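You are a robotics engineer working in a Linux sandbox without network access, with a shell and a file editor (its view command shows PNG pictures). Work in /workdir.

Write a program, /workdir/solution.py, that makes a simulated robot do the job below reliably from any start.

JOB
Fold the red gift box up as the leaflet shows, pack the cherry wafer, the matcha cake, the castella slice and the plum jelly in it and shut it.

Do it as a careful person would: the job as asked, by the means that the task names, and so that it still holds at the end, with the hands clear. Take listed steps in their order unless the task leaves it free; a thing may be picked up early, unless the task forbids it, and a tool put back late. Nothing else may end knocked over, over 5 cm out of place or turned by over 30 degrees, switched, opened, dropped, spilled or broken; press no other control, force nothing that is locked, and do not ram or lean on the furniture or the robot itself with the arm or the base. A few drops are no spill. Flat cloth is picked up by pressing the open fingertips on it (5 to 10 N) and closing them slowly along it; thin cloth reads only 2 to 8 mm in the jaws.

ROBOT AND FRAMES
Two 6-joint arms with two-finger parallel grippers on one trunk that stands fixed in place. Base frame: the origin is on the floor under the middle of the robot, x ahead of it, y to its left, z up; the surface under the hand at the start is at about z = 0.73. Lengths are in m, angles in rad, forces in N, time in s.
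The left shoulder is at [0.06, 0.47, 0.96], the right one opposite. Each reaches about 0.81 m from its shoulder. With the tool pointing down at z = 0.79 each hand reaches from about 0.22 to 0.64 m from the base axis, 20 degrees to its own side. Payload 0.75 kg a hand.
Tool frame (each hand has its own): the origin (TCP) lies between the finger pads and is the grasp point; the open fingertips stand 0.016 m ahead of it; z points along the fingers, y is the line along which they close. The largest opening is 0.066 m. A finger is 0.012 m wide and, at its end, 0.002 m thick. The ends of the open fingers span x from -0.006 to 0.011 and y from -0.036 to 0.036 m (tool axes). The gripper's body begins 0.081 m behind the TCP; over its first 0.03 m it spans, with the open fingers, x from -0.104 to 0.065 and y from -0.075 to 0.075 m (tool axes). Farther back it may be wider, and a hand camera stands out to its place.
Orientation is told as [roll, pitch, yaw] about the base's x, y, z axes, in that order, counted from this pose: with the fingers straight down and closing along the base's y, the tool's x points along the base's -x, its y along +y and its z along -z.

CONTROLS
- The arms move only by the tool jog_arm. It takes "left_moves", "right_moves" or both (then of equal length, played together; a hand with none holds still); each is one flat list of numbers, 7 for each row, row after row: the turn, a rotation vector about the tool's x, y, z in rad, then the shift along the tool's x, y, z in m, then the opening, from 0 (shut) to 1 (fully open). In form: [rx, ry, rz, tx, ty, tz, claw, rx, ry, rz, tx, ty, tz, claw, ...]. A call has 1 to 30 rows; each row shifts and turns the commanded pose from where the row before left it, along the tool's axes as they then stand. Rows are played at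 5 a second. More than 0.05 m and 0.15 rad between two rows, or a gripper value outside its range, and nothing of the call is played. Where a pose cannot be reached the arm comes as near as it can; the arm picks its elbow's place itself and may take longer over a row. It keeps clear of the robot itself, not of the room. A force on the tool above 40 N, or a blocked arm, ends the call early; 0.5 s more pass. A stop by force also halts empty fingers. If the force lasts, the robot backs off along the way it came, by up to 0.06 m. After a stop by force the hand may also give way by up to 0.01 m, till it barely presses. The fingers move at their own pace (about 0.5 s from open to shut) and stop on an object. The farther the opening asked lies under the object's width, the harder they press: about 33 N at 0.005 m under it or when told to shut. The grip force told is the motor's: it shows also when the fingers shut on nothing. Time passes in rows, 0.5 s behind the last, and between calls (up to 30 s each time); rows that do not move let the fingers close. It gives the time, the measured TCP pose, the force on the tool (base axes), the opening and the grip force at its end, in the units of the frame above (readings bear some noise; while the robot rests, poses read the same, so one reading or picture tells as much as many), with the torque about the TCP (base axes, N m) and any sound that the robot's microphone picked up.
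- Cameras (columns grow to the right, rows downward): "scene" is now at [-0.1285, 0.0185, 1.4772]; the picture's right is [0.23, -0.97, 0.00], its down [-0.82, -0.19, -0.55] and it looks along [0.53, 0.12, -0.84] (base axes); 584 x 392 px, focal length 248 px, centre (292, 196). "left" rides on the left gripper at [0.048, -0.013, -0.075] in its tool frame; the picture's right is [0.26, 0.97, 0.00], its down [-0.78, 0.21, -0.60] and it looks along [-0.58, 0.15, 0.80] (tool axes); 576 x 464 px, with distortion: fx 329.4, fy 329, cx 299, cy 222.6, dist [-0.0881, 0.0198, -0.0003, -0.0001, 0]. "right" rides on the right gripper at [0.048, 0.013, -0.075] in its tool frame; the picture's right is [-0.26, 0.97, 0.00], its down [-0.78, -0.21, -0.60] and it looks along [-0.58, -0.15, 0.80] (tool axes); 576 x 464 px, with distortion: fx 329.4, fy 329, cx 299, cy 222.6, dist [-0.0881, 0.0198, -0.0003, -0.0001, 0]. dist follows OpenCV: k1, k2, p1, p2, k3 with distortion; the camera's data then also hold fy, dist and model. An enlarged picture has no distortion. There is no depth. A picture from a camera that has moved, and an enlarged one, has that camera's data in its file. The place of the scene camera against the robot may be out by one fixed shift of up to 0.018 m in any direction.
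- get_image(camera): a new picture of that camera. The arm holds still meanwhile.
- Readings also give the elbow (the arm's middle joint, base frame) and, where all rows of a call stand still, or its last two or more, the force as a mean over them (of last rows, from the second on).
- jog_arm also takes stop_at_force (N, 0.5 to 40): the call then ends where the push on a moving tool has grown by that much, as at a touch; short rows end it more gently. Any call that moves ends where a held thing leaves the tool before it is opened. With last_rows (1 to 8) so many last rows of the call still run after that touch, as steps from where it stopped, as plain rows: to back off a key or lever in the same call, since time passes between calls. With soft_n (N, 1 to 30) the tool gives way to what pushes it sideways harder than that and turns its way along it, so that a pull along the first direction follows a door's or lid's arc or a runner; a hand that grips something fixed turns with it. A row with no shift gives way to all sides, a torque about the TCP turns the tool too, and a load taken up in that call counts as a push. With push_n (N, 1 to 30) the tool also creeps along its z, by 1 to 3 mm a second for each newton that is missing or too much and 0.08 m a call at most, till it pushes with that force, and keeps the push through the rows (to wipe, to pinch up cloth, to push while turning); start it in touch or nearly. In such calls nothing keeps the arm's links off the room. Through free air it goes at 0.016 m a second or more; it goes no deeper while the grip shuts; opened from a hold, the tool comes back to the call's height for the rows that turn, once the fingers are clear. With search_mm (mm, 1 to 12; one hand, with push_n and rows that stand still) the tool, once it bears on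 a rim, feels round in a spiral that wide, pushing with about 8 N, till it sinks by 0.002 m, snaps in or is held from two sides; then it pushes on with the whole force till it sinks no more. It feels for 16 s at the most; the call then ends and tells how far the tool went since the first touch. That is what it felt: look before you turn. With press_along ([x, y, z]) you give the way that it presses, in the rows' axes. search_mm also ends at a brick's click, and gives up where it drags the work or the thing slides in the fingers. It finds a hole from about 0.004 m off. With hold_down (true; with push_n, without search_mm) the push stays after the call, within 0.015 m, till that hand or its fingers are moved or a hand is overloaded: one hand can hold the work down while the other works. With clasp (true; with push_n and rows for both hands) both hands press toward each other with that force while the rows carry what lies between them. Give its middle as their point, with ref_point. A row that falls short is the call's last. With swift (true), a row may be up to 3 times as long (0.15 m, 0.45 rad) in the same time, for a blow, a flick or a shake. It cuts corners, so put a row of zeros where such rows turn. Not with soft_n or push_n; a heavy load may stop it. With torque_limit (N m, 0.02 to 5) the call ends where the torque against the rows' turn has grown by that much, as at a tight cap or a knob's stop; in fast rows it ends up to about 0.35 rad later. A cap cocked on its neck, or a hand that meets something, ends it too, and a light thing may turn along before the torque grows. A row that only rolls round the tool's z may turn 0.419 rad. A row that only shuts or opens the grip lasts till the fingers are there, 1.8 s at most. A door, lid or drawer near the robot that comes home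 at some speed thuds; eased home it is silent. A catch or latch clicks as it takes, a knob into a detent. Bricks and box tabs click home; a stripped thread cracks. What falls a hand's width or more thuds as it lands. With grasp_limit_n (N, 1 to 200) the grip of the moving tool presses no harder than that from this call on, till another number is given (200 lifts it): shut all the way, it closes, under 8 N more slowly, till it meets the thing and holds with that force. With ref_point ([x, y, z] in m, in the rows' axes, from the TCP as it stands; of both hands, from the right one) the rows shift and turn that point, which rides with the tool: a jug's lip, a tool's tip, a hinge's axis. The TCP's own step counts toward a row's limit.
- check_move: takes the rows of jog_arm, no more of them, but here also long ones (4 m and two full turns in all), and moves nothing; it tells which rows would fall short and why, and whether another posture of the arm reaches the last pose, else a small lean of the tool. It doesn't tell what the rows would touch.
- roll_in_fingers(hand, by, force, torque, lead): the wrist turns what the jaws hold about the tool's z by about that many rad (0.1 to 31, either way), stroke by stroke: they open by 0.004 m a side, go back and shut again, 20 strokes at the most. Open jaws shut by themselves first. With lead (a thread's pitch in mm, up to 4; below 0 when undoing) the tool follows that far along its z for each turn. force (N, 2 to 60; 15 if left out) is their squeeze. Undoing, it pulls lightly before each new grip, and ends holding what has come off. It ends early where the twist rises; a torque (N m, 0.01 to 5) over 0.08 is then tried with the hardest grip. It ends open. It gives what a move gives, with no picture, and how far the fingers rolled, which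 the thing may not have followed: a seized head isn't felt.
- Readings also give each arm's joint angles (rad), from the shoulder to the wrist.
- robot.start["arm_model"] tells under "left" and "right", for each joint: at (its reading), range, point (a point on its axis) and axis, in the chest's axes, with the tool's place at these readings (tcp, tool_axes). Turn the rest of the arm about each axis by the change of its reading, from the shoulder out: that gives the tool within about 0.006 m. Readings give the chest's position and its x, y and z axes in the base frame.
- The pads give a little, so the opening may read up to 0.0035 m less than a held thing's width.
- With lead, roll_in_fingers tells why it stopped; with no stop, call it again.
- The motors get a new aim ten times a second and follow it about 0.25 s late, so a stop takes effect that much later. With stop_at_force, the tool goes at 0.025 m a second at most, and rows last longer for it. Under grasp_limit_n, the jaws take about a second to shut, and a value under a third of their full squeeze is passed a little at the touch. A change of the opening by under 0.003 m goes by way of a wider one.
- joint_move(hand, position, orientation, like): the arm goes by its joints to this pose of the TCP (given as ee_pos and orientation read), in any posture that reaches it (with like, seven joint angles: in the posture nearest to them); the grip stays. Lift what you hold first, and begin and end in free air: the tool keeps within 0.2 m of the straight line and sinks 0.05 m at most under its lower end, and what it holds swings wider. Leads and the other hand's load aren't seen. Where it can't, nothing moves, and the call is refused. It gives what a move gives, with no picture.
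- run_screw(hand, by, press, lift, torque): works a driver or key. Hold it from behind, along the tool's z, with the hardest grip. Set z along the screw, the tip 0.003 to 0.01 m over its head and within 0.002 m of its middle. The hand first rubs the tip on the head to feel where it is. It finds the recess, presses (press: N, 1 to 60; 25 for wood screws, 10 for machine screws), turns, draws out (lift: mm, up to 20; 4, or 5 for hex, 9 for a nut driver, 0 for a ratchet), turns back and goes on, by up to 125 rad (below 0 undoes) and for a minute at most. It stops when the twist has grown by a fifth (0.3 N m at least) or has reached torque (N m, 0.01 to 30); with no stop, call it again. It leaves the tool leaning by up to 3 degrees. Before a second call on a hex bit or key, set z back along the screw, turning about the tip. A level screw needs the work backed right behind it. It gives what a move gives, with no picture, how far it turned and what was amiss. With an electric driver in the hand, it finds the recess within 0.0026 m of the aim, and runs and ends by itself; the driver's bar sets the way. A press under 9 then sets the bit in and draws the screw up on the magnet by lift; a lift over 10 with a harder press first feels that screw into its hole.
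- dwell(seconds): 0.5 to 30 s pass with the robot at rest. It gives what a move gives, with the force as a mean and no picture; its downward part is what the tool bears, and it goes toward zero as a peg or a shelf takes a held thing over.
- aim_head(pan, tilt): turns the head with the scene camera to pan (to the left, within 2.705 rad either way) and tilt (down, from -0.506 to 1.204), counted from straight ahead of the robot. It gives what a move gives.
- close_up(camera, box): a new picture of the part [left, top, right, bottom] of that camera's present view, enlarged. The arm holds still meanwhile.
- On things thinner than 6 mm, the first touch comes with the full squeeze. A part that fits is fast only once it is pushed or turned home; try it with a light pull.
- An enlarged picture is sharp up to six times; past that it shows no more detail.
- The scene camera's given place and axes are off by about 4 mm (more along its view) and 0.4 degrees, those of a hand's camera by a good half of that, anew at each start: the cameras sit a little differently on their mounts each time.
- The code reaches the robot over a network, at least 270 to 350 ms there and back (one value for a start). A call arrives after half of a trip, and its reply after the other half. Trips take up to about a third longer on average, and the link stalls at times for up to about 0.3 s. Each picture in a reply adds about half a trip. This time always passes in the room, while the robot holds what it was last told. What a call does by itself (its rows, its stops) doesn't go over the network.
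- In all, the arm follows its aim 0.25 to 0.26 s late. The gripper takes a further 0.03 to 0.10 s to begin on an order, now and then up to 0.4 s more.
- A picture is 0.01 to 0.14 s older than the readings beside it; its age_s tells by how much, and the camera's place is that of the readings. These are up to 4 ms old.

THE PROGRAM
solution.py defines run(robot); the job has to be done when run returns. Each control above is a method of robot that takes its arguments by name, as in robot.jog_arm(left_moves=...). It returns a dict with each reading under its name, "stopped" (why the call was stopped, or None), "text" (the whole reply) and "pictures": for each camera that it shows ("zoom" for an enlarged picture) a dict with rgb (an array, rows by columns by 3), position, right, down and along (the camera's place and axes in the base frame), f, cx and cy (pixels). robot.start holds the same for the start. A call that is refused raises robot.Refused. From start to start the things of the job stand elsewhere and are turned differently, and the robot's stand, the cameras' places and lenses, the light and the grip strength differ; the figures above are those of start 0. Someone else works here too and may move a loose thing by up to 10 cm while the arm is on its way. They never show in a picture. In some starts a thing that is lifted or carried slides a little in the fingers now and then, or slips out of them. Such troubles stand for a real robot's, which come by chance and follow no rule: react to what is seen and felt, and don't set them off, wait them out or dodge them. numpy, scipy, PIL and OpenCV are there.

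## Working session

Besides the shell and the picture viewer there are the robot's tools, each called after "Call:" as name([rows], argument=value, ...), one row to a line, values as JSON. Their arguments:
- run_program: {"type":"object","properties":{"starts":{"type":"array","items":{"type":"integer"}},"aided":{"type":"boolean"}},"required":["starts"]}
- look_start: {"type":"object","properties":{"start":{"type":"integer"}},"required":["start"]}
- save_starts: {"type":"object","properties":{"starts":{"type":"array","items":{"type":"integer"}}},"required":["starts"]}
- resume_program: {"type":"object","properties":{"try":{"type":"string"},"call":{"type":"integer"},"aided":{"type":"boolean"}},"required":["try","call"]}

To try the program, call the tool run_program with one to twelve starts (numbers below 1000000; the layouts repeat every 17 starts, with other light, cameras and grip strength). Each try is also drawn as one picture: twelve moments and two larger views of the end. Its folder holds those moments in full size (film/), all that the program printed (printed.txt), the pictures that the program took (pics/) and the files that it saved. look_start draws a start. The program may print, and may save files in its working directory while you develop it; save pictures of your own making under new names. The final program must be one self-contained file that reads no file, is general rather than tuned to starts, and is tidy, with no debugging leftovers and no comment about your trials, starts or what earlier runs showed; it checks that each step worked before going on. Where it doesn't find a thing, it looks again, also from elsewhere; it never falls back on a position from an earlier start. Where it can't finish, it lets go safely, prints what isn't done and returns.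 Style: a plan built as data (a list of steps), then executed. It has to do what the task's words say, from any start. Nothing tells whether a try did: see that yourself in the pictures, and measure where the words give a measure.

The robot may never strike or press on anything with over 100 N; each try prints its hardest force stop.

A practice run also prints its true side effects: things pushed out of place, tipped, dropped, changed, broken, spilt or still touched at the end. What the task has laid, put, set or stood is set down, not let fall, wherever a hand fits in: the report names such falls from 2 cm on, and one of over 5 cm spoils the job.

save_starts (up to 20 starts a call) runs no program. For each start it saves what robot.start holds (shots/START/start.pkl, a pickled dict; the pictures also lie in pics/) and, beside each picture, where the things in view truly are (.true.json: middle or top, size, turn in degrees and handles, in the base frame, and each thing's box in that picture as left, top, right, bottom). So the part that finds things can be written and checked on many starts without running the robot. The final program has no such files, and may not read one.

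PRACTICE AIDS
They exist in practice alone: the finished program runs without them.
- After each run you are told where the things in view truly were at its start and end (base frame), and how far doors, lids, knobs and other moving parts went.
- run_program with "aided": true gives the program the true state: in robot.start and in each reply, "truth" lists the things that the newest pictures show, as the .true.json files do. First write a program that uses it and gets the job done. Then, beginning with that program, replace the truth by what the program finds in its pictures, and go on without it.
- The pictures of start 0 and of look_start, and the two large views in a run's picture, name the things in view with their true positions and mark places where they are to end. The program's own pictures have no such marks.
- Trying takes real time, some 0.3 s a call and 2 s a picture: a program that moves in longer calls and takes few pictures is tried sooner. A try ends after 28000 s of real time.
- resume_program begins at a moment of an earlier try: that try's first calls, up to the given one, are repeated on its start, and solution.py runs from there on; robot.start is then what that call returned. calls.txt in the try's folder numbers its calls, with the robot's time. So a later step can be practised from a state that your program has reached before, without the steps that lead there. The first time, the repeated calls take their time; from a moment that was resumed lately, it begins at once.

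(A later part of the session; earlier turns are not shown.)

```bash
cd /workdir; cat src/d_calibrate.py src/f_sight.py src/g_ways.py
```

```text
from c_vision import *  # DEV
# ------------------------------------------------------------- calibration

# Outline of an open finger's end as the hand's camera sees it (tool axes, mm, the +y finger).
FINGER_EDGES = np.array([[(12.4, 42.6, -4), (8.5, 35.2, 16)],
                         [(8.5, 33.0, 16), (-1.2, 33.0, 16)],
                         [(-1.2, 33.0, 16), (-10.9, 36.0, -4)]]) * MM
ERROR_SPREAD = np.r_[[0.012] * 3, [0.04] * 3, [0.008] * 3, [0.002] * 3, [0.003] * 3, [0.006] * 2]
# Views of the blank for calibration: lean away from the shoulder, lean sideways, roll (degrees), aim in x and y.
LOOKS = [(0, 0, 0, 0.0, 0.06), (0, -15, 65, -0.02, 0.10), (15, 30, 60, 0.02, 0.03), (20, 35, -30, 0.04, 0.06),
         (-10, 10, -80, -0.02, 0.12), (5, -30, -100, -0.04, 0.10), (15, -35, -20, -0.04, 0.02)]


def finger_mask(view, arm):
    """Where the open fingers hide a hand camera's picture."""
    hull = np.array([(10, 32, 18), (-4, 32, 18), (-26, 38, -60), (10, 37, 18), (30, 60, -48), (-26, 60, -60)]) * MM
    tcp, rot = arm.chain(arm.q)[:2]
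    mask = np.zeros(view.rgb.shape[:2], np.uint8)
    for s in (1, -1):
        pixels = view.project(tcp + hull * (1, s, 1) @ rot.T, view.told)
        cv2.fillConvexPoly(mask, cv2.convexHull(np.clip(pixels, -3000, 3000).astype(np.int32)), 1)
    return cv2.dilate(mask, np.ones((17, 17))) > 0


def hand_camera(arm, q, told, error=None):
    """True pose of a hand's camera, from the pose told with its picture."""
    error = arm.error if error is None else error
    tcp, rot = arm.chain(q)[:2]
    true_tcp, true_rot = arm.true_tool(q, error)
    return (true_tcp + true_rot @ (rot.T @ (told[0] - tcp) + error[9:12]),
            true_rot @ turn(error[12:15]) @ rot.T @ told[1])


def finger_residual(arm, shots):
    """A function of the arm's errors: how far the fingers' ends lie from where the pictures show them."""
    q, view = shots[0]["q"], shots[0]["view"]
    bright = np.percentile([s["view"].smooth.max(2) for s in shots], 75, axis=0)
    along = np.linspace(0.2, 0.8, 5)[:, None]
    ends = np.array([edge * (1, s, 1) for s in (1, -1) for edge in FINGER_EDGES])
    points = np.concatenate([a + along * (b - a) for a, b in ends])
    heading = np.repeat([unit(b - a) for a, b in ends], len(along), 0)

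    def pixels(error, points=points):
        tcp, rot = arm.true_tool(q, error)
        return view.project(tcp + points @ rot.T, hand_camera(arm, q, view.told, error))

    first = pixels(np.zeros(17))
    normals = (pixels(np.zeros(17), points + MM * heading) - first)[:, ::-1] * (-1, 1)
    normals /= np.linalg.norm(normals, axis=1, keepdims=True)
    normals *= np.repeat((1, -1), len(points) // 2)[:, None]
    steps = np.arange(-20, 20.1, 0.5)
    profile = view.sample(bright, first[:, None] + steps[:, None] * normals[:, None], 0.0)
    rise = profile[:, 4:] - profile[:, :-4]
    good = rise.max(1) > 25
    found = first + normals * steps[2:-2][rise.argmax(1)][:, None]
    return lambda error: ((pixels(error) - found) * normals).sum(1) * good / 3.0


def pose_residual(shot, pose, place):
    """How badly a camera's pose and the blank's place agree with what a picture showed, in spreads."""
    spin = turn(UP * (shot["place"][2] - place[2]))
    position = spin @ (pose[0] - vec(place[0], place[1], 0)) + vec(*shot["place"][:2], 0)
    return shot["weight"] @ np.r_[position - shot["pose"][0], turn_of(spin @ pose[1] @ shot["pose"][1].T)]


def measure_pose(view, pose, place, search):
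    """Pose of a camera against the blank, with its weight; None if the picture doesn't tell."""
    tries = [np.zeros(6)]
    if search:
        tries += [np.r_[0, 0, 0, pose[1] @ vec(a, b, 0)] for a, b in 0.07 * vec((1, 0), (-1, 0), (0, 1), (0, -1))]
    best = None
    for x in tries:
        fit = fit_blank(view, lambda x: (nudged(pose, x), place), x, np.repeat((0.03, 0.12), 3),
                        (40, 28, 18, 10, 5, 3, 3) if search else (14, 8, 4, 3))
        if best is None or fit[2] > best[2]:
            best = fit
        if best[3] > 0.85:
            break
    x, info, agree, share = best
    if agree < 50 or share < 0.6:
        return None
    doubt = 2.0 * np.linalg.inv(info) + np.diag(np.repeat((0.4 * MM, 0.001), 3) ** 2)
    return dict(view=view, pose=nudged(pose, x), place=place, share=share,
                weight=np.linalg.cholesky(np.linalg.inv(doubt)).T)


def leaning(arm, p, out, sideways=0.0, roll=0.0):
    """Tool axes at p: leaning away from the shoulder and towards the robot's front, then rolled (degrees)."""
    away = unit((p - arm.shoulder) * (1, 1, 0))
    across = np.cross(UP, away)
    z = unit(away * np.tan(np.radians(out)) + arm.side * across * np.tan(np.radians(sideways)) - UP)
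    return axes(z, across) @ turn(UP * np.radians(-arm.side * roll))
from f_box import *  # DEV
# --------------------------------------------- finding the part-folded box

SHADES = 24                                     # kinds of pixel: so many shades of red, then these three
GREEN, CREAM, ELSE = SHADES, SHADES + 1, SHADES + 2
BARE, CUT = len(PANELS), len(PANELS) + 1        # parts of a drawing: each panel's face, then these two
SHADING = 0.5 * np.minimum(np.abs(np.subtract.outer(*[np.arange(SHADES)] * 2)) / 4, 1)
MISMATCH = np.array([[0.0] * SHADES + [1.0, 0.8, 0.5]] * len(PANELS)
                    + [[1.0] * SHADES + [0.0, 0.5, 0.3], [0.45] * SHADES + [1.0, 0.0, 0.2]])


def cut_edges(name):
    """Which edges of a panel's outline are cut, not creased."""
    outline = np.array(PANELS[name][3])
    middles = (outline + np.roll(outline, -1, 0)) / 2
    creases = [(point, out) for other, (parent, point, out, _) in PANELS.items() if parent and name in (other, parent)]
    return np.all([np.abs((middles - point) @ out) > 2 for point, out in creases], 0)


CUTS = [cut_edges(name) for name in PANELS]


def table_green(view):
    """Mask of what has the table's green."""
    tint = np.log((view.smooth[..., 1] + 8) / (view.smooth[..., 0] + 8))
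    return tint > 0.45 * np.median(tint[tint >= np.percentile(tint, 40)])


class Sight:
    """Fits a box to a picture by drawing it and counting the pixels that don't suit their part of the drawing."""

    def __init__(self, view):
        self.view = view
        green, light = table_green(view), view.smooth[..., 1]
        shade = np.clip(np.log(view.smooth[..., 0] / 255 + 1e-3) / 0.08 + SHADES, 0, SHADES - 1)
        self.kinds = np.select([view.card(), green, light > 0.7 * np.median(light[green])], [shade, GREEN, CREAM],
                               ELSE).astype(np.uint8)

    def back_to_front(self, corners, normals):
        """An order of the panels in which none hides a later one."""
        heights = np.stack([(outline @ normals.T).T[:, [0] * (8 - len(outline)) + list(range(len(outline)))]
                            for outline in corners], 1)
        heights -= np.diagonal(heights[..., 0])[:, None, None]
        over = (heights.min(2) > -2.5 * MM) | (heights.max(2) < 2.5 * MM).T
        waits, order = (over & ~over.T).astype(int), []
        for _ in corners:
            order.append(np.argmin(waits.sum(0)))
            waits[order[-1]] = 0
            waits[order[-1], order[-1]] = 99
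        return order

    def draw(self, box):
        drawing = np.full(self.kinds.shape, BARE, np.uint8)
        corners = [box.outline(name) for name in PANELS]
        normals = np.array([box.frame(name)[0][:, 2] for name in PANELS])
        normals *= np.sign(((self.view.place - [outline[0] for outline in corners]) * normals).sum(1))[:, None]
        for k in self.back_to_front(corners, normals):
            slab = corners[k] + normals[k] * vec(1, -1)[:, None, None] * CARD / 2
            face, back = np.round((self.view.project(slab) - 0.5) * 16).astype(np.int32)
            cv2.fillConvexPoly(drawing, cv2.convexHull(np.vstack([face, back])), int(k), 8, 4)
            for a in np.flatnonzero(CUTS[k]) - len(face):
                cv2.fillConvexPoly(drawing, np.array([face[a], face[a + 1], back[a + 1], back[a]]), CUT, 8, 4)
            cv2.fillConvexPoly(drawing, face, int(k), 8, 4)
        return drawing

    def counts(self, box):
        return cv2.calcHist([self.draw(box), self.kinds], [0, 1], None, MISMATCH.shape,
                            [0, MISMATCH.shape[0], 0, MISMATCH.shape[1]])

    def cost(self, box):
        counts = self.counts(box)
        return (counts * MISMATCH).sum() + (counts[:BARE, :SHADES] @ SHADING).min(1).sum()

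    def misfit(self, box):
        """The share of the box's pixels that show the table, or card just beside it."""
        drawn = (self.draw(box) != BARE).astype(np.uint8)
        beside = cv2.dilate(drawn, np.ones((15, 15))) > drawn
        wrong = ((drawn > 0) & (self.kinds == GREEN)).sum() + (beside & (self.kinds < SHADES)).sum()
        return wrong / drawn.sum() if drawn.any() else 1.0

    def search(self, box, spread):
        """The box shifted, and turned by up to so many degrees, to where its outline covers the red best."""
        def small(mask):
            return cv2.resize(mask.astype(np.float32), None, fx=0.5, fy=0.5, interpolation=cv2.INTER_AREA)

        red, middle, best = small(self.kinds < SHADES), box.point(0, 60), (0.0, box)
        red = cv2.copyMakeBorder(red, *[40] * 4, cv2.BORDER_CONSTANT)
        for angle in np.radians(np.arange(-spread, spread + 1, 4)):
            turned = box.at(box.place + (0, 0, angle))
            turned = turned.moved(middle - turned.point(0, 60))
            shape = small(self.draw(turned) != BARE)
            shape = (2 * shape - cv2.dilate(shape, np.ones((7, 7)))) / max(shape.sum(), 1)
            x, y, w, h = cv2.boundingRect((shape != 0).astype(np.uint8))
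            if w:
                _, score, _, at = cv2.minMaxLoc(cv2.matchTemplate(red, shape[y:y + h, x:x + w], cv2.TM_CCORR))
                if score > best[0]:
                    pixel = self.view.project(middle) + 2 * (vec(*at) - (x, y) - 40)
                    best = (score, turned.moved(self.view.on_level(pixel, TABLE) - middle))
        return best[1]

    def fit(self, box, loose, scanned=()):
        """The box's place and the angles of the loose creases; the scanned ones may be at any angle."""
        first = np.r_[box.place, [box.angles[name] for name in loose]]

        def made(x):
            return Box(box.side, x[:3], {**box.angles, **dict(zip(loose, x[3:]))})

        def cost(x):
            return self.cost(made(x)) + 1.5 * np.abs(x - first)[3:].sum()

        def descend(x, steps, sizes):
            least = cost(x)
            for size, step in product(sizes, steps):
                for move in (size * step, -size * step):
                    while (less := cost(x + move)) < least:
                        x, least = x + move, less
            return x

        steps = np.diag(np.r_[MM, MM, 0.006, [2.0] * len(loose)])
        steps[2, :2] = 0.006 * 0.06 * vec(np.cos(box.place[2]), np.sin(box.place[2]))      # turn about its middle
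        chained = [steps[3 + loose.index(PANELS[name][0])] / 2 - steps[3 + k] / 2 for k, name in enumerate(loose)
                   if PANELS[name][0] in loose and PANELS[name][2] == PANELS[PANELS[name][0]][2]]
        x = descend(first, steps[:3], (4, 2, 1))
        for _ in range(2):
            for name in scanned:
                k = 3 + loose.index(name)
                x = min([x] + [np.r_[x[:k], a, x[k + 1:]] for a in range(-40 if "ear" in name.split() else 0, 116, 5)],
                        key=cost)
            x = descend(x, [*steps, *chained], (2, 1))
        return made(descend(x, [*steps, *chained], (0.5,)))
from f_sight import *  # DEV
# ------------------------------------------------- the ways of the fingers

WIDTH = {"side": 48.3, "wing": 40.3, "flap": 40.7, "wall": 46.7}     # mm, from a panel's crease to its free edge
STEM = {"front wall": 54.8, "back wall": 154.3}                     # mm by which further panels lengthen it
SPAN = 183.2                                                        # mm between the sides' creases
DEPTH = 18                                                          # mm of a panel that the jaws take
FORK = 62                                                           # mm between the fingers astride the lid's crease
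SCOOP = 48                                                          # degrees at which the jaws take a lying panel


class Crease:
    """A crease that lies on the table, as one hand works on it.

    Places are in mm: inward from the crease, along it from the spot worked at, and up from the table."""

    def __init__(self, box, name, hand, spot=0.0, along=1, lean=30):
        _, point, out, _ = PANELS[name]
        run = np.abs(vec(out[1], out[0], 0))
        self.name, self.hand, self.lean = name, hand, lean
        self.origin = box.point(*(vec(*point, 0) + spot * run))
        self.basis = box.basis @ np.stack([-vec(*out, 0), along * run, UP], 1)
        self.width = WIDTH[name.split()[-1]]
        self.stem = STEM.get(name, 0.0)

    def axes(self, x, z):
        x, z = self.basis @ x, self.basis @ z
        return np.stack([x, np.cross(z, x), z], 1)

    def upright(self, angle):
        """Tool axes in the plane of the panel when it stands at this angle."""
        out, along = vec(-cosd(angle), 0, sind(angle)), vec(0, 1, 0)
        return self.axes(-along * cosd(self.lean) - out * sind(self.lean),
                         along * sind(self.lean) - out * cosd(self.lean))

    def way(self, inward, up, rot, gap=0.0, finger=0, along=0.0, push=0.0, down=0.0, speed=0.06, x=TIP[0]):
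        """A waypoint for the end of the outer finger (-1), the inner one (1) or their middle (0); gap in mm."""
        sense = finger * np.sign(rot[:, 1] @ self.basis[:, 0])
        return Way(self.origin + self.basis @ vec(inward, along, up) * MM, rot, gap * MM,
                   self.basis @ vec(push, 0, -down), speed, vec(x, sense * gap * MM / 2, TIP[2]))

    def heave(self, top, push=5.0):
        """The outer fingertip presses on a flat side's edge and so swings the blank up about the other side's crease."""
        def way(out, up, angle=0.0, push=0.0, down=0.0, speed=0.03):
            x, radius = unit((0.12, -1, -0.05)), SPAN + self.width + out       # the corner that leads is the lower one
            rot = self.axes(x, unit(np.cross(x, vec(-cosd(10 - angle / 2), 0, -sind(10 - angle / 2)))))
            return self.way(SPAN - radius * cosd(angle), up + radius * sind(angle), rot, 66, -1,
                            push=push * cosd(angle), down=down + push * sind(angle), speed=speed, x=8.5 * MM)

        return [way(6, 40, speed=0.2), way(6, 8, speed=0.1), way(6, 0), way(6, 0, down=3), way(0, 0, push=push, down=3),
                way(0, 0, push=push, down=1.5), way(0, 0, push=push), way(0, 1, 3, push, -1)] + [
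                    way(0, 1, a, push, -1, 0.06) for a in np.linspace(10, top, 5)]

    def slip_under(self, angle=0.0, depth=9.0, low=8.0):
        """The open jaws come down before the edge of a panel that is off the table, and pass round it."""
        edge, rot = -self.stem - self.width * cosd(angle), self.upright(SCOOP)
        low += 5 * abs(rot[2, 0])               # the finger's lower corner is to clear the table
        return [self.way(edge - 20, 70, rot, 66, -1, speed=0.2), self.way(edge - 14, low + 5, rot, 66, -1, speed=0.1),
                self.way(edge + depth, low, rot, 66, -1, speed=0.04)]

    def scoop(self):
        """With the outer finger under its edge, the jaws shut on a flat panel and so bend it up."""
        under = self.slip_under()[-1]
        return [under, under.but(gap=0.016), self.holding(25, 0).but(rot=under.rot, speed=0.02),
                self.holding(SCOOP, 20).but(speed=0.03)]

    def lift(self, angle):
        """The outer finger carries the edge of a bent panel up along its arc, and the jaws shut on it."""
        return [self.way(11 * cosd(SCOOP) - self.width * cosd(a), self.width * sind(a) - 11 * sind(SCOOP),
                         self.upright(SCOOP), gap, -1, speed=0.04)
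                for a, gap in zip(np.linspace(angle + 5, SCOOP - 3, 4), (66, 50, 34, 18))
                ] + [self.holding(SCOOP).but(speed=0.03)]

    def holding(self, angle, stem=None, gap=0.0):
        """The jaws on the last panel, which stands at this angle; the panels before it at the angle `stem`."""
        stem, r = angle if stem is None else stem, self.width - DEPTH
        return self.way(-self.stem * cosd(stem) - r * cosd(angle), 1.5 + self.stem * sind(stem) + r * sind(angle),
                        self.upright(angle), gap, speed=0.08)

    def bend(self, start, end):
        return [self.holding(a) for a in np.linspace(start, end, int(abs(end - start) / 12) + 2)]

    def flatten(self, start, top):
        """The open jaws come down astride a standing panel, and the outer finger lays it over."""
        def way(a, off=0.0, up=0.0, load=0.0):
            tool, r = np.clip(a, 70, 100), self.width - 11
            edge = max(tool - a, 0) / 20        # until the panel leans inward, the finger bears on its edge
            a -= 6 * min(edge, 1)
            return self.way(-r * cosd(a) - 1.5 * sind(a) - off, 1.5 + r * sind(a) - 1.5 * cosd(a) + up,
                            self.upright(tool), 40, -1, push=load * sind(a), down=-load * cosd(a), speed=0.05)

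        return [way(start, 14, 30).but(speed=0.15), way(start, 14)] + [
            way(a, load=1.5) for a in np.linspace(start, top, int((top - start) / 12) + 2)]

    def angle_under(self, point, rot):
        """The angle of a panel on which the finger's end at this point presses."""
        inward, up = (self.basis.T @ (point - self.origin))[::2] / MM
        return np.degrees(np.arctan2(up - 3 - 5 * abs(rot[2, 0]), -inward))

    def roll(self):
        """The inner finger rolls the inner wall over and down; towards the end the outer one backs the front wall."""
        def way(front, top, inner, lean, gap=None):
            a = np.cumsum((front, top, inner))
            inward = -cosd(a) @ (48.3, 6.5, 32) - 1.5 * sind(a[2])
            up = 1.5 + sind(a) @ (48.3, 6.5, 32) - 1.5 * cosd(a[2])
            gap = inward + 1.5 + 48.3 * cosd(front) if gap is None else gap
            return self.way(inward, up, self.upright(90 - lean), gap, 1, speed=0.04)

        rot = self.upright(45)
        return [self.way(-85, 100, rot, speed=0.2), self.way(-75, 68, rot, speed=0.1), way(62, 0, 0, 45, 0),
                way(76, 2, 2, 45, 0), way(89, 8, 8, 45, 0), way(90, 22, 18, 38, 20), way(90, 40, 22, 28, 46),
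                way(90, 58, 24, 20, 52), way(90, 72, 30, 12, 52), way(90, 86, 32, 4, 46)] + [
                    self.way(-1.5, up, self.upright(90), gap, -1, speed=0.03)
                    for gap, up in ((32, 29), (24, 29), (33, 27), (33, 21), (18, 21), (25, 20), (25, 13))]

    def on_lid(self, wall, lid, far, tool, gap=0.0, off=0.0, load=0.0, finger=-1):
        """The outer fingertip on the lid's outside, `far` mm from its crease, with both creases at these angles."""
        a, off = wall + lid, off + 1.5
        return self.way(-47.8 * cosd(wall) - far * cosd(a) - off * sind(a),
                        1.5 + 47.8 * sind(wall) + far * sind(a) - off * cosd(a), self.upright(tool), gap, finger,
                        push=load * sind(a), down=-load * cosd(a), speed=0.08)

    def raise_lid(self):
        """The open jaws pass round the flap and the lid's end, and the outer finger carries the lid up."""
        _, before, under = self.slip_under()
        return [before.but(self.basis @ vec(-55, 0, 55) * MM), before, under] + [self.on_lid(*row, 66) for row in ((6, 4, 143, 48), (14, 8, 138, 48), (24, 12, 128, 48), (36, 15, 118, 48),
                                                  (48, 16, 112, 52), (60, 16, 110, 60), (72, 16, 110, 66), (82, 16, 110, 70),
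                                                  (90, 18, 110, 72))]

    def shut_lid(self, wall, lid):
        """The upper finger pushes the lid over; in the end the lower one backs the back wall."""
        rows = ((wall, lid, 66, 25, 30), (wall, lid, 66, 25, 0), (wall / 2 + 45, lid / 2 + 6, 63, 25, 0),
                (90, max(lid, 14), 60, 28, 0), (90, max(lid, 30), 58, 36, 0), (90, max(lid, 45), 56, 44, 0))
        return [self.on_lid(*row[:4], FORK, row[4], 0.0 if row[4] else 1.5, 1) for row in rows] + [self.astride(60)]

    def astride(self, lid, load=1.5):
        """One fingertip on the lid and one behind the back wall."""
        behind = np.array([-2.0, 40.0])
        along, out = vec(-cosd(90 + lid), sind(90 + lid)), vec(-sind(90 + lid), -cosd(90 + lid))
        start = vec(0, 49.3) + 1.5 * out - behind
        far = -start @ along + np.sqrt(FORK ** 2 - (start @ out) ** 2)
        return self.on_lid(90, lid, far, np.degrees(np.arctan2(*(start + far * along))), FORK, 0, load, 1)

    def on_flap(self, lid, flap, off=0.0, load=0.0):
        """Shut jaws, coming from the front, on the outside of the flap."""
        a, b = 90 + lid, 90 + lid + flap
        off += 3.0
        return self.way(-153.2 * cosd(a) - 27 * cosd(b) - off * sind(b), 49.3 + 153.2 * sind(a) + 27 * sind(b) - off * cosd(b),
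                        self.upright(142), push=load * sind(b), down=-load * cosd(b), speed=0.04)

    def squeeze(self):
        """The jaws, low on the doubled front wall, rock it while they shut, so that its tabs find their slots."""
        return [self.way(-1.5, 10, self.upright(96), 26, -1, speed=0.03)] + [
            self.way(4, 10, self.upright(a), speed=0.03) for a in (96, 96, 96, 93, 90, 87, 84, 84, 87, 90, 90, 90, 90)]


def ear_ways(box, name, facing, start, end):
    """The jaws, from above on an ear, turn it from one angle to another."""
    _, (u, v), _, _ = PANELS[name]
    return [box.bent({name: a}).pinch(name, (np.sign(u) * 121, v + np.sign(v) * 42), (-u, 0), facing)
            for a in np.linspace(start, end, int(abs(end - start) / 15) + 2)]


def pressing(box, u, v, lean, heading):
    """Fingertips on the card, leaning towards a heading (degrees from the box's u axis)."""
    towards = box.basis @ vec(cosd(heading), sind(heading), 0)
    return [Way(box.point(u, v, 5), axes(towards * sind(lean) - UP * cosd(lean), np.cross(UP, towards)), 0.03,
                speed=0.03)]
```

```bash
cd /workdir; cat src/h_plan.py src/i_work.py src/k_pack.py
```

```text
from g_ways import *  # DEV
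# --------------------------------------------------- choosing how and where

# The gripper as balls: middles in tool axes and radii (mm).
BALLS = np.array([(-2, 0, -10, 14), (-5, 0, -35, 24), (-5, 0, -65, 30), (0, -55, -96, 23), (0, 0, -96, 30),
                  (0, 55, -96, 23), (55, 0, -72, 24), (-76, 0, -115, 33), (0, 0, -140, 40), (0, 0, -200, 35)]) * MM
FOREARM = 0.045
SLAB = (0.178, 0.845)       # the robot's own top plate ends at this x and lies under this z
# Places that the box may be slid to: x, y and yaw.
PLACES = np.array(list(product(np.arange(0.34, 0.49, 0.02), np.arange(-0.16, 0.11, 0.02),
                               np.radians(np.arange(-35, 21, 5)))))


def balls(tcp, rot):
    """Middles of the balls that make up the gripper."""
    return tcp[..., None, :] + BALLS[:, :3] @ np.swapaxes(rot, -1, -2)


def body(arm, tcp, rot):
    """Middles and radii of the balls that make up a gripper and its forearm along a path."""
    hand = balls(tcp, rot)
    wrist, elbow = hand[:, -1:], arm.elbow(arm.postures(tcp, rot)[0][0])[:, None]
    middles = np.concatenate([hand, wrist + vec(0.15, 0.3, 0.5, 0.75)[:, None] * (elbow - wrist)], 1)
    return middles.reshape(-1, 3), np.tile(np.r_[BALLS[:, 3], [FOREARM] * 4], len(tcp))


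def crowding(first, second):
    """How near two bodies come (over 1 is doubtful)."""
    return excess((cdist(first[0], second[0]) - first[1][:, None] - second[1]).min(), 0.035, 0.015)


class Move:
    """A hand's part in a step: build(box, *option) gives its path for each of some options."""

    def __init__(self, hand, build, *choices):
        self.hand, self.build, self.options = hand, build, list(product(*choices))
        self.option = self.options[0]

    def path(self, box):
        return self.build(box, *self.option)

    def trials(self, box):
        """The tool poses of each option, with those of coming and going."""
        paths = (self.build(box, *option) for option in self.options)
        return [poses([path[0].backed(), *path, path[-1].backed()]) for path in paths]


class Planner(Bench):
    """Picks, for the moves of a step, their options and the box's place so that the arms work at ease."""

    def strain(self, name, tcp, rot):
        """How ill paths of tool poses suit an arm, the robot's own body and the table (over 1 is doubtful)."""
        middles = balls(tcp, rot)
        slab = (np.maximum(middles[..., 0] - SLAB[0], middles[..., 2] - SLAB[1]) - BALLS[:, 3]).min((-1, -2))
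        table = (middles[..., 2] - TABLE - BALLS[:, 3])[..., 3:].min((-1, -2))
        things = self.room.gap(middles, BALLS[:, 3]).min((-1, -2))
        return (self.hands[name].postures(tcp, rot)[1].min(0) + excess(slab, 0.015, 0.002)
                + excess(table, 0.015, 0.004) + excess(things, 0.012, 0.002))

    def shifted(self, places):
        """Rotations and shifts that take the box from where it lies to each of some places."""
        side = self.box.side
        spins = turns(UP, side * (places[:, 2] - self.box.place[2]))
        return spins, places * (1, side, 0) + TABLE * UP - spins @ self.box.origin

    def cramp(self, places):
        """How ill the box fits on the table at each of some places (over 1 is doubtful)."""
        spins, shifts = self.shifted(places)
        points = self.box.rim() @ np.swapaxes(spins, 1, 2) + shifts[:, None]
        lid = spins @ self.box.point(0, 200) + shifts
        return (excess(self.room.gap(points).min(1), 0.02, 0.008) + excess(points[..., 0].min(1), 0.2, 0.19)
                + excess(np.minimum(places[:, 0], lid[:, 0] + 0.02) - self.room.front, 0.08, 0.06))

    def weigh(self, moves, places, extra):
        """The least cost of some moves, with the place of the box and the options that give it."""
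        spins, shifts = self.shifted(places)
        paths = [[(tcp @ np.swapaxes(spins, 1, 2) + shifts[:, None], spins[:, None] @ rot)
                  for tcp, rot in move.trials(self.box)] for move in moves]
        picks = np.array(list(product(*(range(len(own)) for own in paths))))
        total = extra + sum(np.array([self.strain(move.hand, *path) for path in own])[pick]
                            for move, own, pick in zip(moves, paths, picks.T))
        best = (np.inf, None, None)
        for pick, place in zip(*np.unravel_index(np.argsort(total, None)[:1500], total.shape)):
            cost = total[pick, place]
            if cost >= best[0]:
                break
            if len(moves) > 1:
                cost += crowding(*(body(self.hands[move.hand], own[k][0][place], own[k][1][place])
                                   for move, own, k in zip(moves[:2], paths, picks[pick])))
            if cost < best[0]:
                best = (cost, places[place], [move.options[k] for move, k in zip(moves, picks[pick])])
        return best

    def choose(self, moves):
        """Give some moves their best options for the box where it lies; gives their cost."""
        cost, _, options = self.weigh(moves, self.box.place[None], 0.0)
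        for move, option in zip(moves, options):
            move.option = option
        return cost

    def best_place(self, teams):
        """A place for the box that suits one of some teams of moves better than the present one, if there is any."""
        here = min(map(self.choose, teams))
        fit = self.cramp(PLACES)
        places, fit = PLACES[fit < 1.5], fit[fit < 1.5]
        if here < 0.7 or not len(places):
            return None
        away = places - self.box.place
        fit += np.linalg.norm(away * (2, 2, 0.4), axis=1)
        fit += np.maximum(self.cramp(places - away / 2) - self.cramp(self.box.place[None]) - 1, 0)
        cost, place, _ = min((self.weigh(team, places, fit) for team in teams), key=lambda best: best[0])
        print('  place', round(here, 1), '->', round(cost, 1), np.round(place * (1, 1, 57.3), 3))  # DEV
        return place if cost < here - 0.5 else None
from h_plan import *  # DEV
# ---------------------------------------------------------------- handling

CLEAR = 0.86                # fingertips this high pass over the box and the trays
LEANS = (-30, -15, 0, 15, 30)
BOTH = (1, -1)
DRAG = 9.0                  # N with which the fingertips press on the blank to slide it


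class Handler(Planner):
    """Holding, pinching and sliding the box."""

    def approach(self, name, path):
        """Swing a hand to above the start of a path."""
        self.leave(name)
        first = path[0]
        self.hands.swing(name, [first.but(p=vec(*first.p[:2], max(first.p[2], CLEAR - 0.03)), force=np.zeros(3)),
                                *path])

    def leave(self, name):
        """Take a hand up and out of the work."""
        way = self.hands[name].way
        if way.p[2] < CLEAR - 0.035:
            free = way.but(force=np.zeros(3), speed=0.1)
            back = way.backed()
            self.hands.move({name: [free, back, back.but(p=vec(*back.p[:2], CLEAR - 0.03), speed=0.2)]})

    def rest(self, *names):
        for name in names:
            if np.linalg.norm(self.hands[name].way.p - self.rest_way(name).p) > 0.02:
                self.leave(name)
                self.hands.swing(name, [self.rest_way(name)])

    def holder(self, name, us, vs):
        """The move that holds the card down at one of some points."""
        headings = (-60, -30, 0) if name == self.box.lid_hand else (0, 30, 60)
        return Move(name, pressing, us, vs, (8, 22, 36), headings)

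    def press(self, move, force):
        way = move.path(self.box)[0]
        if np.linalg.norm(way.p - self.hands[move.hand].way.p) < 0.01:
            return
        self.approach(move.hand, [way])
        self.hands.move({move.hand: [way.but(0.01 * UP, speed=0.2), way, way.but(force=-force * UP)]})

    def holds(self, name, thickness=CARD):
        """Whether the jaws lie flat on card of this thickness; if they sit askew they take a new grip."""
        arm = self.hands[name]
        for _ in range(2):
            if arm.width < thickness + 0.7 * MM:
                break
            shut = arm.way.but(p=arm.way.p + arm.way.rot @ (TIP - arm.way.at), at=TIP)
            self.hands.move({name: [shut.but(gap=thickness + 0.014)] * 3 + [shut] * 2})
        return thickness - 2 * MM < arm.width < thickness + 0.7 * MM

    def seize(self, move, thickness=CARD):
        """Pinch the panel at the start of a move's path."""
        path = move.path(self.box)
        grip = path[0]
        wide = grip.but(gap=0.04)
        before = wide.backed()
        self.approach(move.hand, [before, *path])
        self.hands.move({move.hand: [before, wide, grip, grip]})
        if not self.holds(move.hand, thickness):
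            raise Trouble("the %s hand did not get hold of the card" % move.hand)

    def let_go(self, name):
        way = self.hands[name].way
        self.hands.move({name: [way.but(gap=0.035)] * 2})
        self.leave(name)

    def slide(self, place):
        """Slide the box to a place by one of its standing sides."""
        def build(box, wall, spot, along, lean, hand):
            return [Crease(box.at(box.place + s * (place - box.place)), wall, hand, spot, along, lean)
                    .holding(box.angles[wall]) for s in np.linspace(0, 1, 6)]

        walls = [wall for wall in ("near side", "far side") if self.box.angles[wall] > 35]
        moves = [Move(name, build, walls, (-40, 0, 40), BOTH, LEANS, [name]) for name in HANDS]
        move = min(moves, key=lambda move: self.choose([move]))
        print('  slide', move.option, round(self.choose([move]), 1))  # DEV
        self.seize(move)
        path = move.path(self.box)
        self.hands.move({move.hand: path + path[-1:]})
        self.box = self.box.at(place)
        self.let_go(move.hand)
        self.rest(move.hand)

    def drag(self, place):
        """Slide the flat blank to a place with both hands pressing on it."""
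        start = self.box.place

        def build(box, u, v, lean, heading):
            return [pressing(box.at(start + s * (place - start)), u, v, lean, heading)[0].but(speed=0.06)
                    for s in np.linspace(0, 1, 5)]

        moves = [self.holder(self.box.front_hand, (-50, 0, 50), (-150, -100)),
                 self.holder(self.box.lid_hand, (-50, 0, 50), (150, 220))]
        for move in moves:
            move.build = build
        print('  drag', self.choose(moves), [m.option for m in moves])  # DEV
        for move in moves:
            self.press(move, DRAG)
        paths = {move.hand: move.path(self.box) for move in moves}
        self.hands.move({name: [way.but(force=DRAG * (0.35 * unit(path[-1].p - path[0].p + 1e-9) - UP)) for way in path]
                         + [path[-1].but(force=-DRAG * UP)] for name, path in paths.items()})
        self.box = self.box.at(place)
        self.st('dragged', *HANDS)  # DEV
        self.rest(*HANDS)

    def stage(self, *teams):
        """Bring the box to where one of some teams of moves has it easy; gives that team, with its options chosen."""
        for _ in range(2):
            place = self.best_place(teams)
            if place is None:
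                break
            self.rest(*HANDS)
            (self.slide if self.box.angles["near side"] > 35 else self.drag)(place)
            self.locate()
        team = min(teams, key=self.choose)
        print('  staged', round(self.choose(team), 1), [m.option for m in team])  # DEV
        return team
from j_steps import *  # DEV
# ----------------------------------------------------------------- packing

GRIP = 12                   # N with which a sweet is held
PAD = 6 * MM                # the fingers end this high over the foot of a sweet that they hold
CARRY = 0.065               # height of a carried sweet's foot over the table


def sweet_way(foot, yaw, lean, gap):
    """The jaws across the width of a sweet that stands at this point."""
    across = vec(np.cos(yaw), np.sin(yaw), 0)
    along = np.cross(UP, across)
    rot = axes(along * sind(lean) - UP * cosd(lean), across)
    return Way(foot + PAD * UP + 6 * MM * sind(lean) * along, rot, gap)


class Packer(Folder):
    """The steps that put the sweets into the box."""

    def slot(self, box, name):
        """Where a sweet is to stand in the box, and its turn there."""
        _, length, _, hand, u = SWEETS[name]
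        v = 64 - length / 2 if hand == box.lid_hand else length / 2 - 59
        return box.point(u, v, 3), box.side * box.place[2]

    def carriage(self, name, foot, yaw):
        """The hand and the path that take a sweet from where it stands to its place in the box."""
        width, length = SWEETS[name][:2]
        goal, turned = self.slot(self.box, name)
        quarter = 90 if width == length else 180
        choices = []
        for hand, take, put, lean in product(HANDS, range(0, 360, quarter), (0, 180), (0, -20, 20)):
            pick, place = (sweet_way(p, a + np.radians(b), lean, JAW) for p, a, b in ((foot, yaw, take), (goal, turned, put)))
            path = [way.but(up * UP) for way, up in ((pick, CARRY), (pick, 0), (pick, TABLE + CARRY - foot[2]),
                                                     (place, CARRY - CARD), (place, 0))]
            spin = np.linalg.norm(turn_of(pick.rot @ place.rot.T))
            cost = self.hands[hand].postures(*poses(path))[1].min() + abs(lean) / 60 + excess(spin, 0.5, 3.0)
            choices.append((cost, hand, path))
        print('  carriage', [round(c[0], 1) for c in sorted(choices, key=lambda c: c[0])[:4]])  # DEV
        return min(choices, key=lambda choice: choice[0])[1:]

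    def pack(self, name):
        width = SWEETS[name][0] * MM
        hand, (over, pick, lifted, above, place) = self.carriage(name, *self.find_sweet(name))
        self.approach(hand, [over, pick, lifted, above, place])
        arm = self.hands[hand]
        self.hands.move({hand: [over, pick.but(0.015 * UP), pick.but(2 * MM * UP, speed=0.04)]})
        self.hands.move({hand: [arm.way.but(gap=0.0)] * 3}, grasp_limit_n=GRIP)
        self.st('grip', hand)  # DEV
        self.hands.move({hand: [way.but(gap=0.0) for way in (lifted.but(speed=0.08), above)]}, carrying=True)
        self.st('above', hand)  # DEV
        self.hands.move({hand: [place.but(0.015 * UP, gap=0.0, speed=0.1), place.but(gap=0.0, speed=0.03)]}, carrying=True)
        self.st('down', hand)  # DEV
        free = place.but(gap=width + 0.01)
        self.hands.move({hand: [free] * 4 + [free.but(0.08 * UP, speed=0.1)]}, grasp_limit_n=200)
        self.rest(hand)
```

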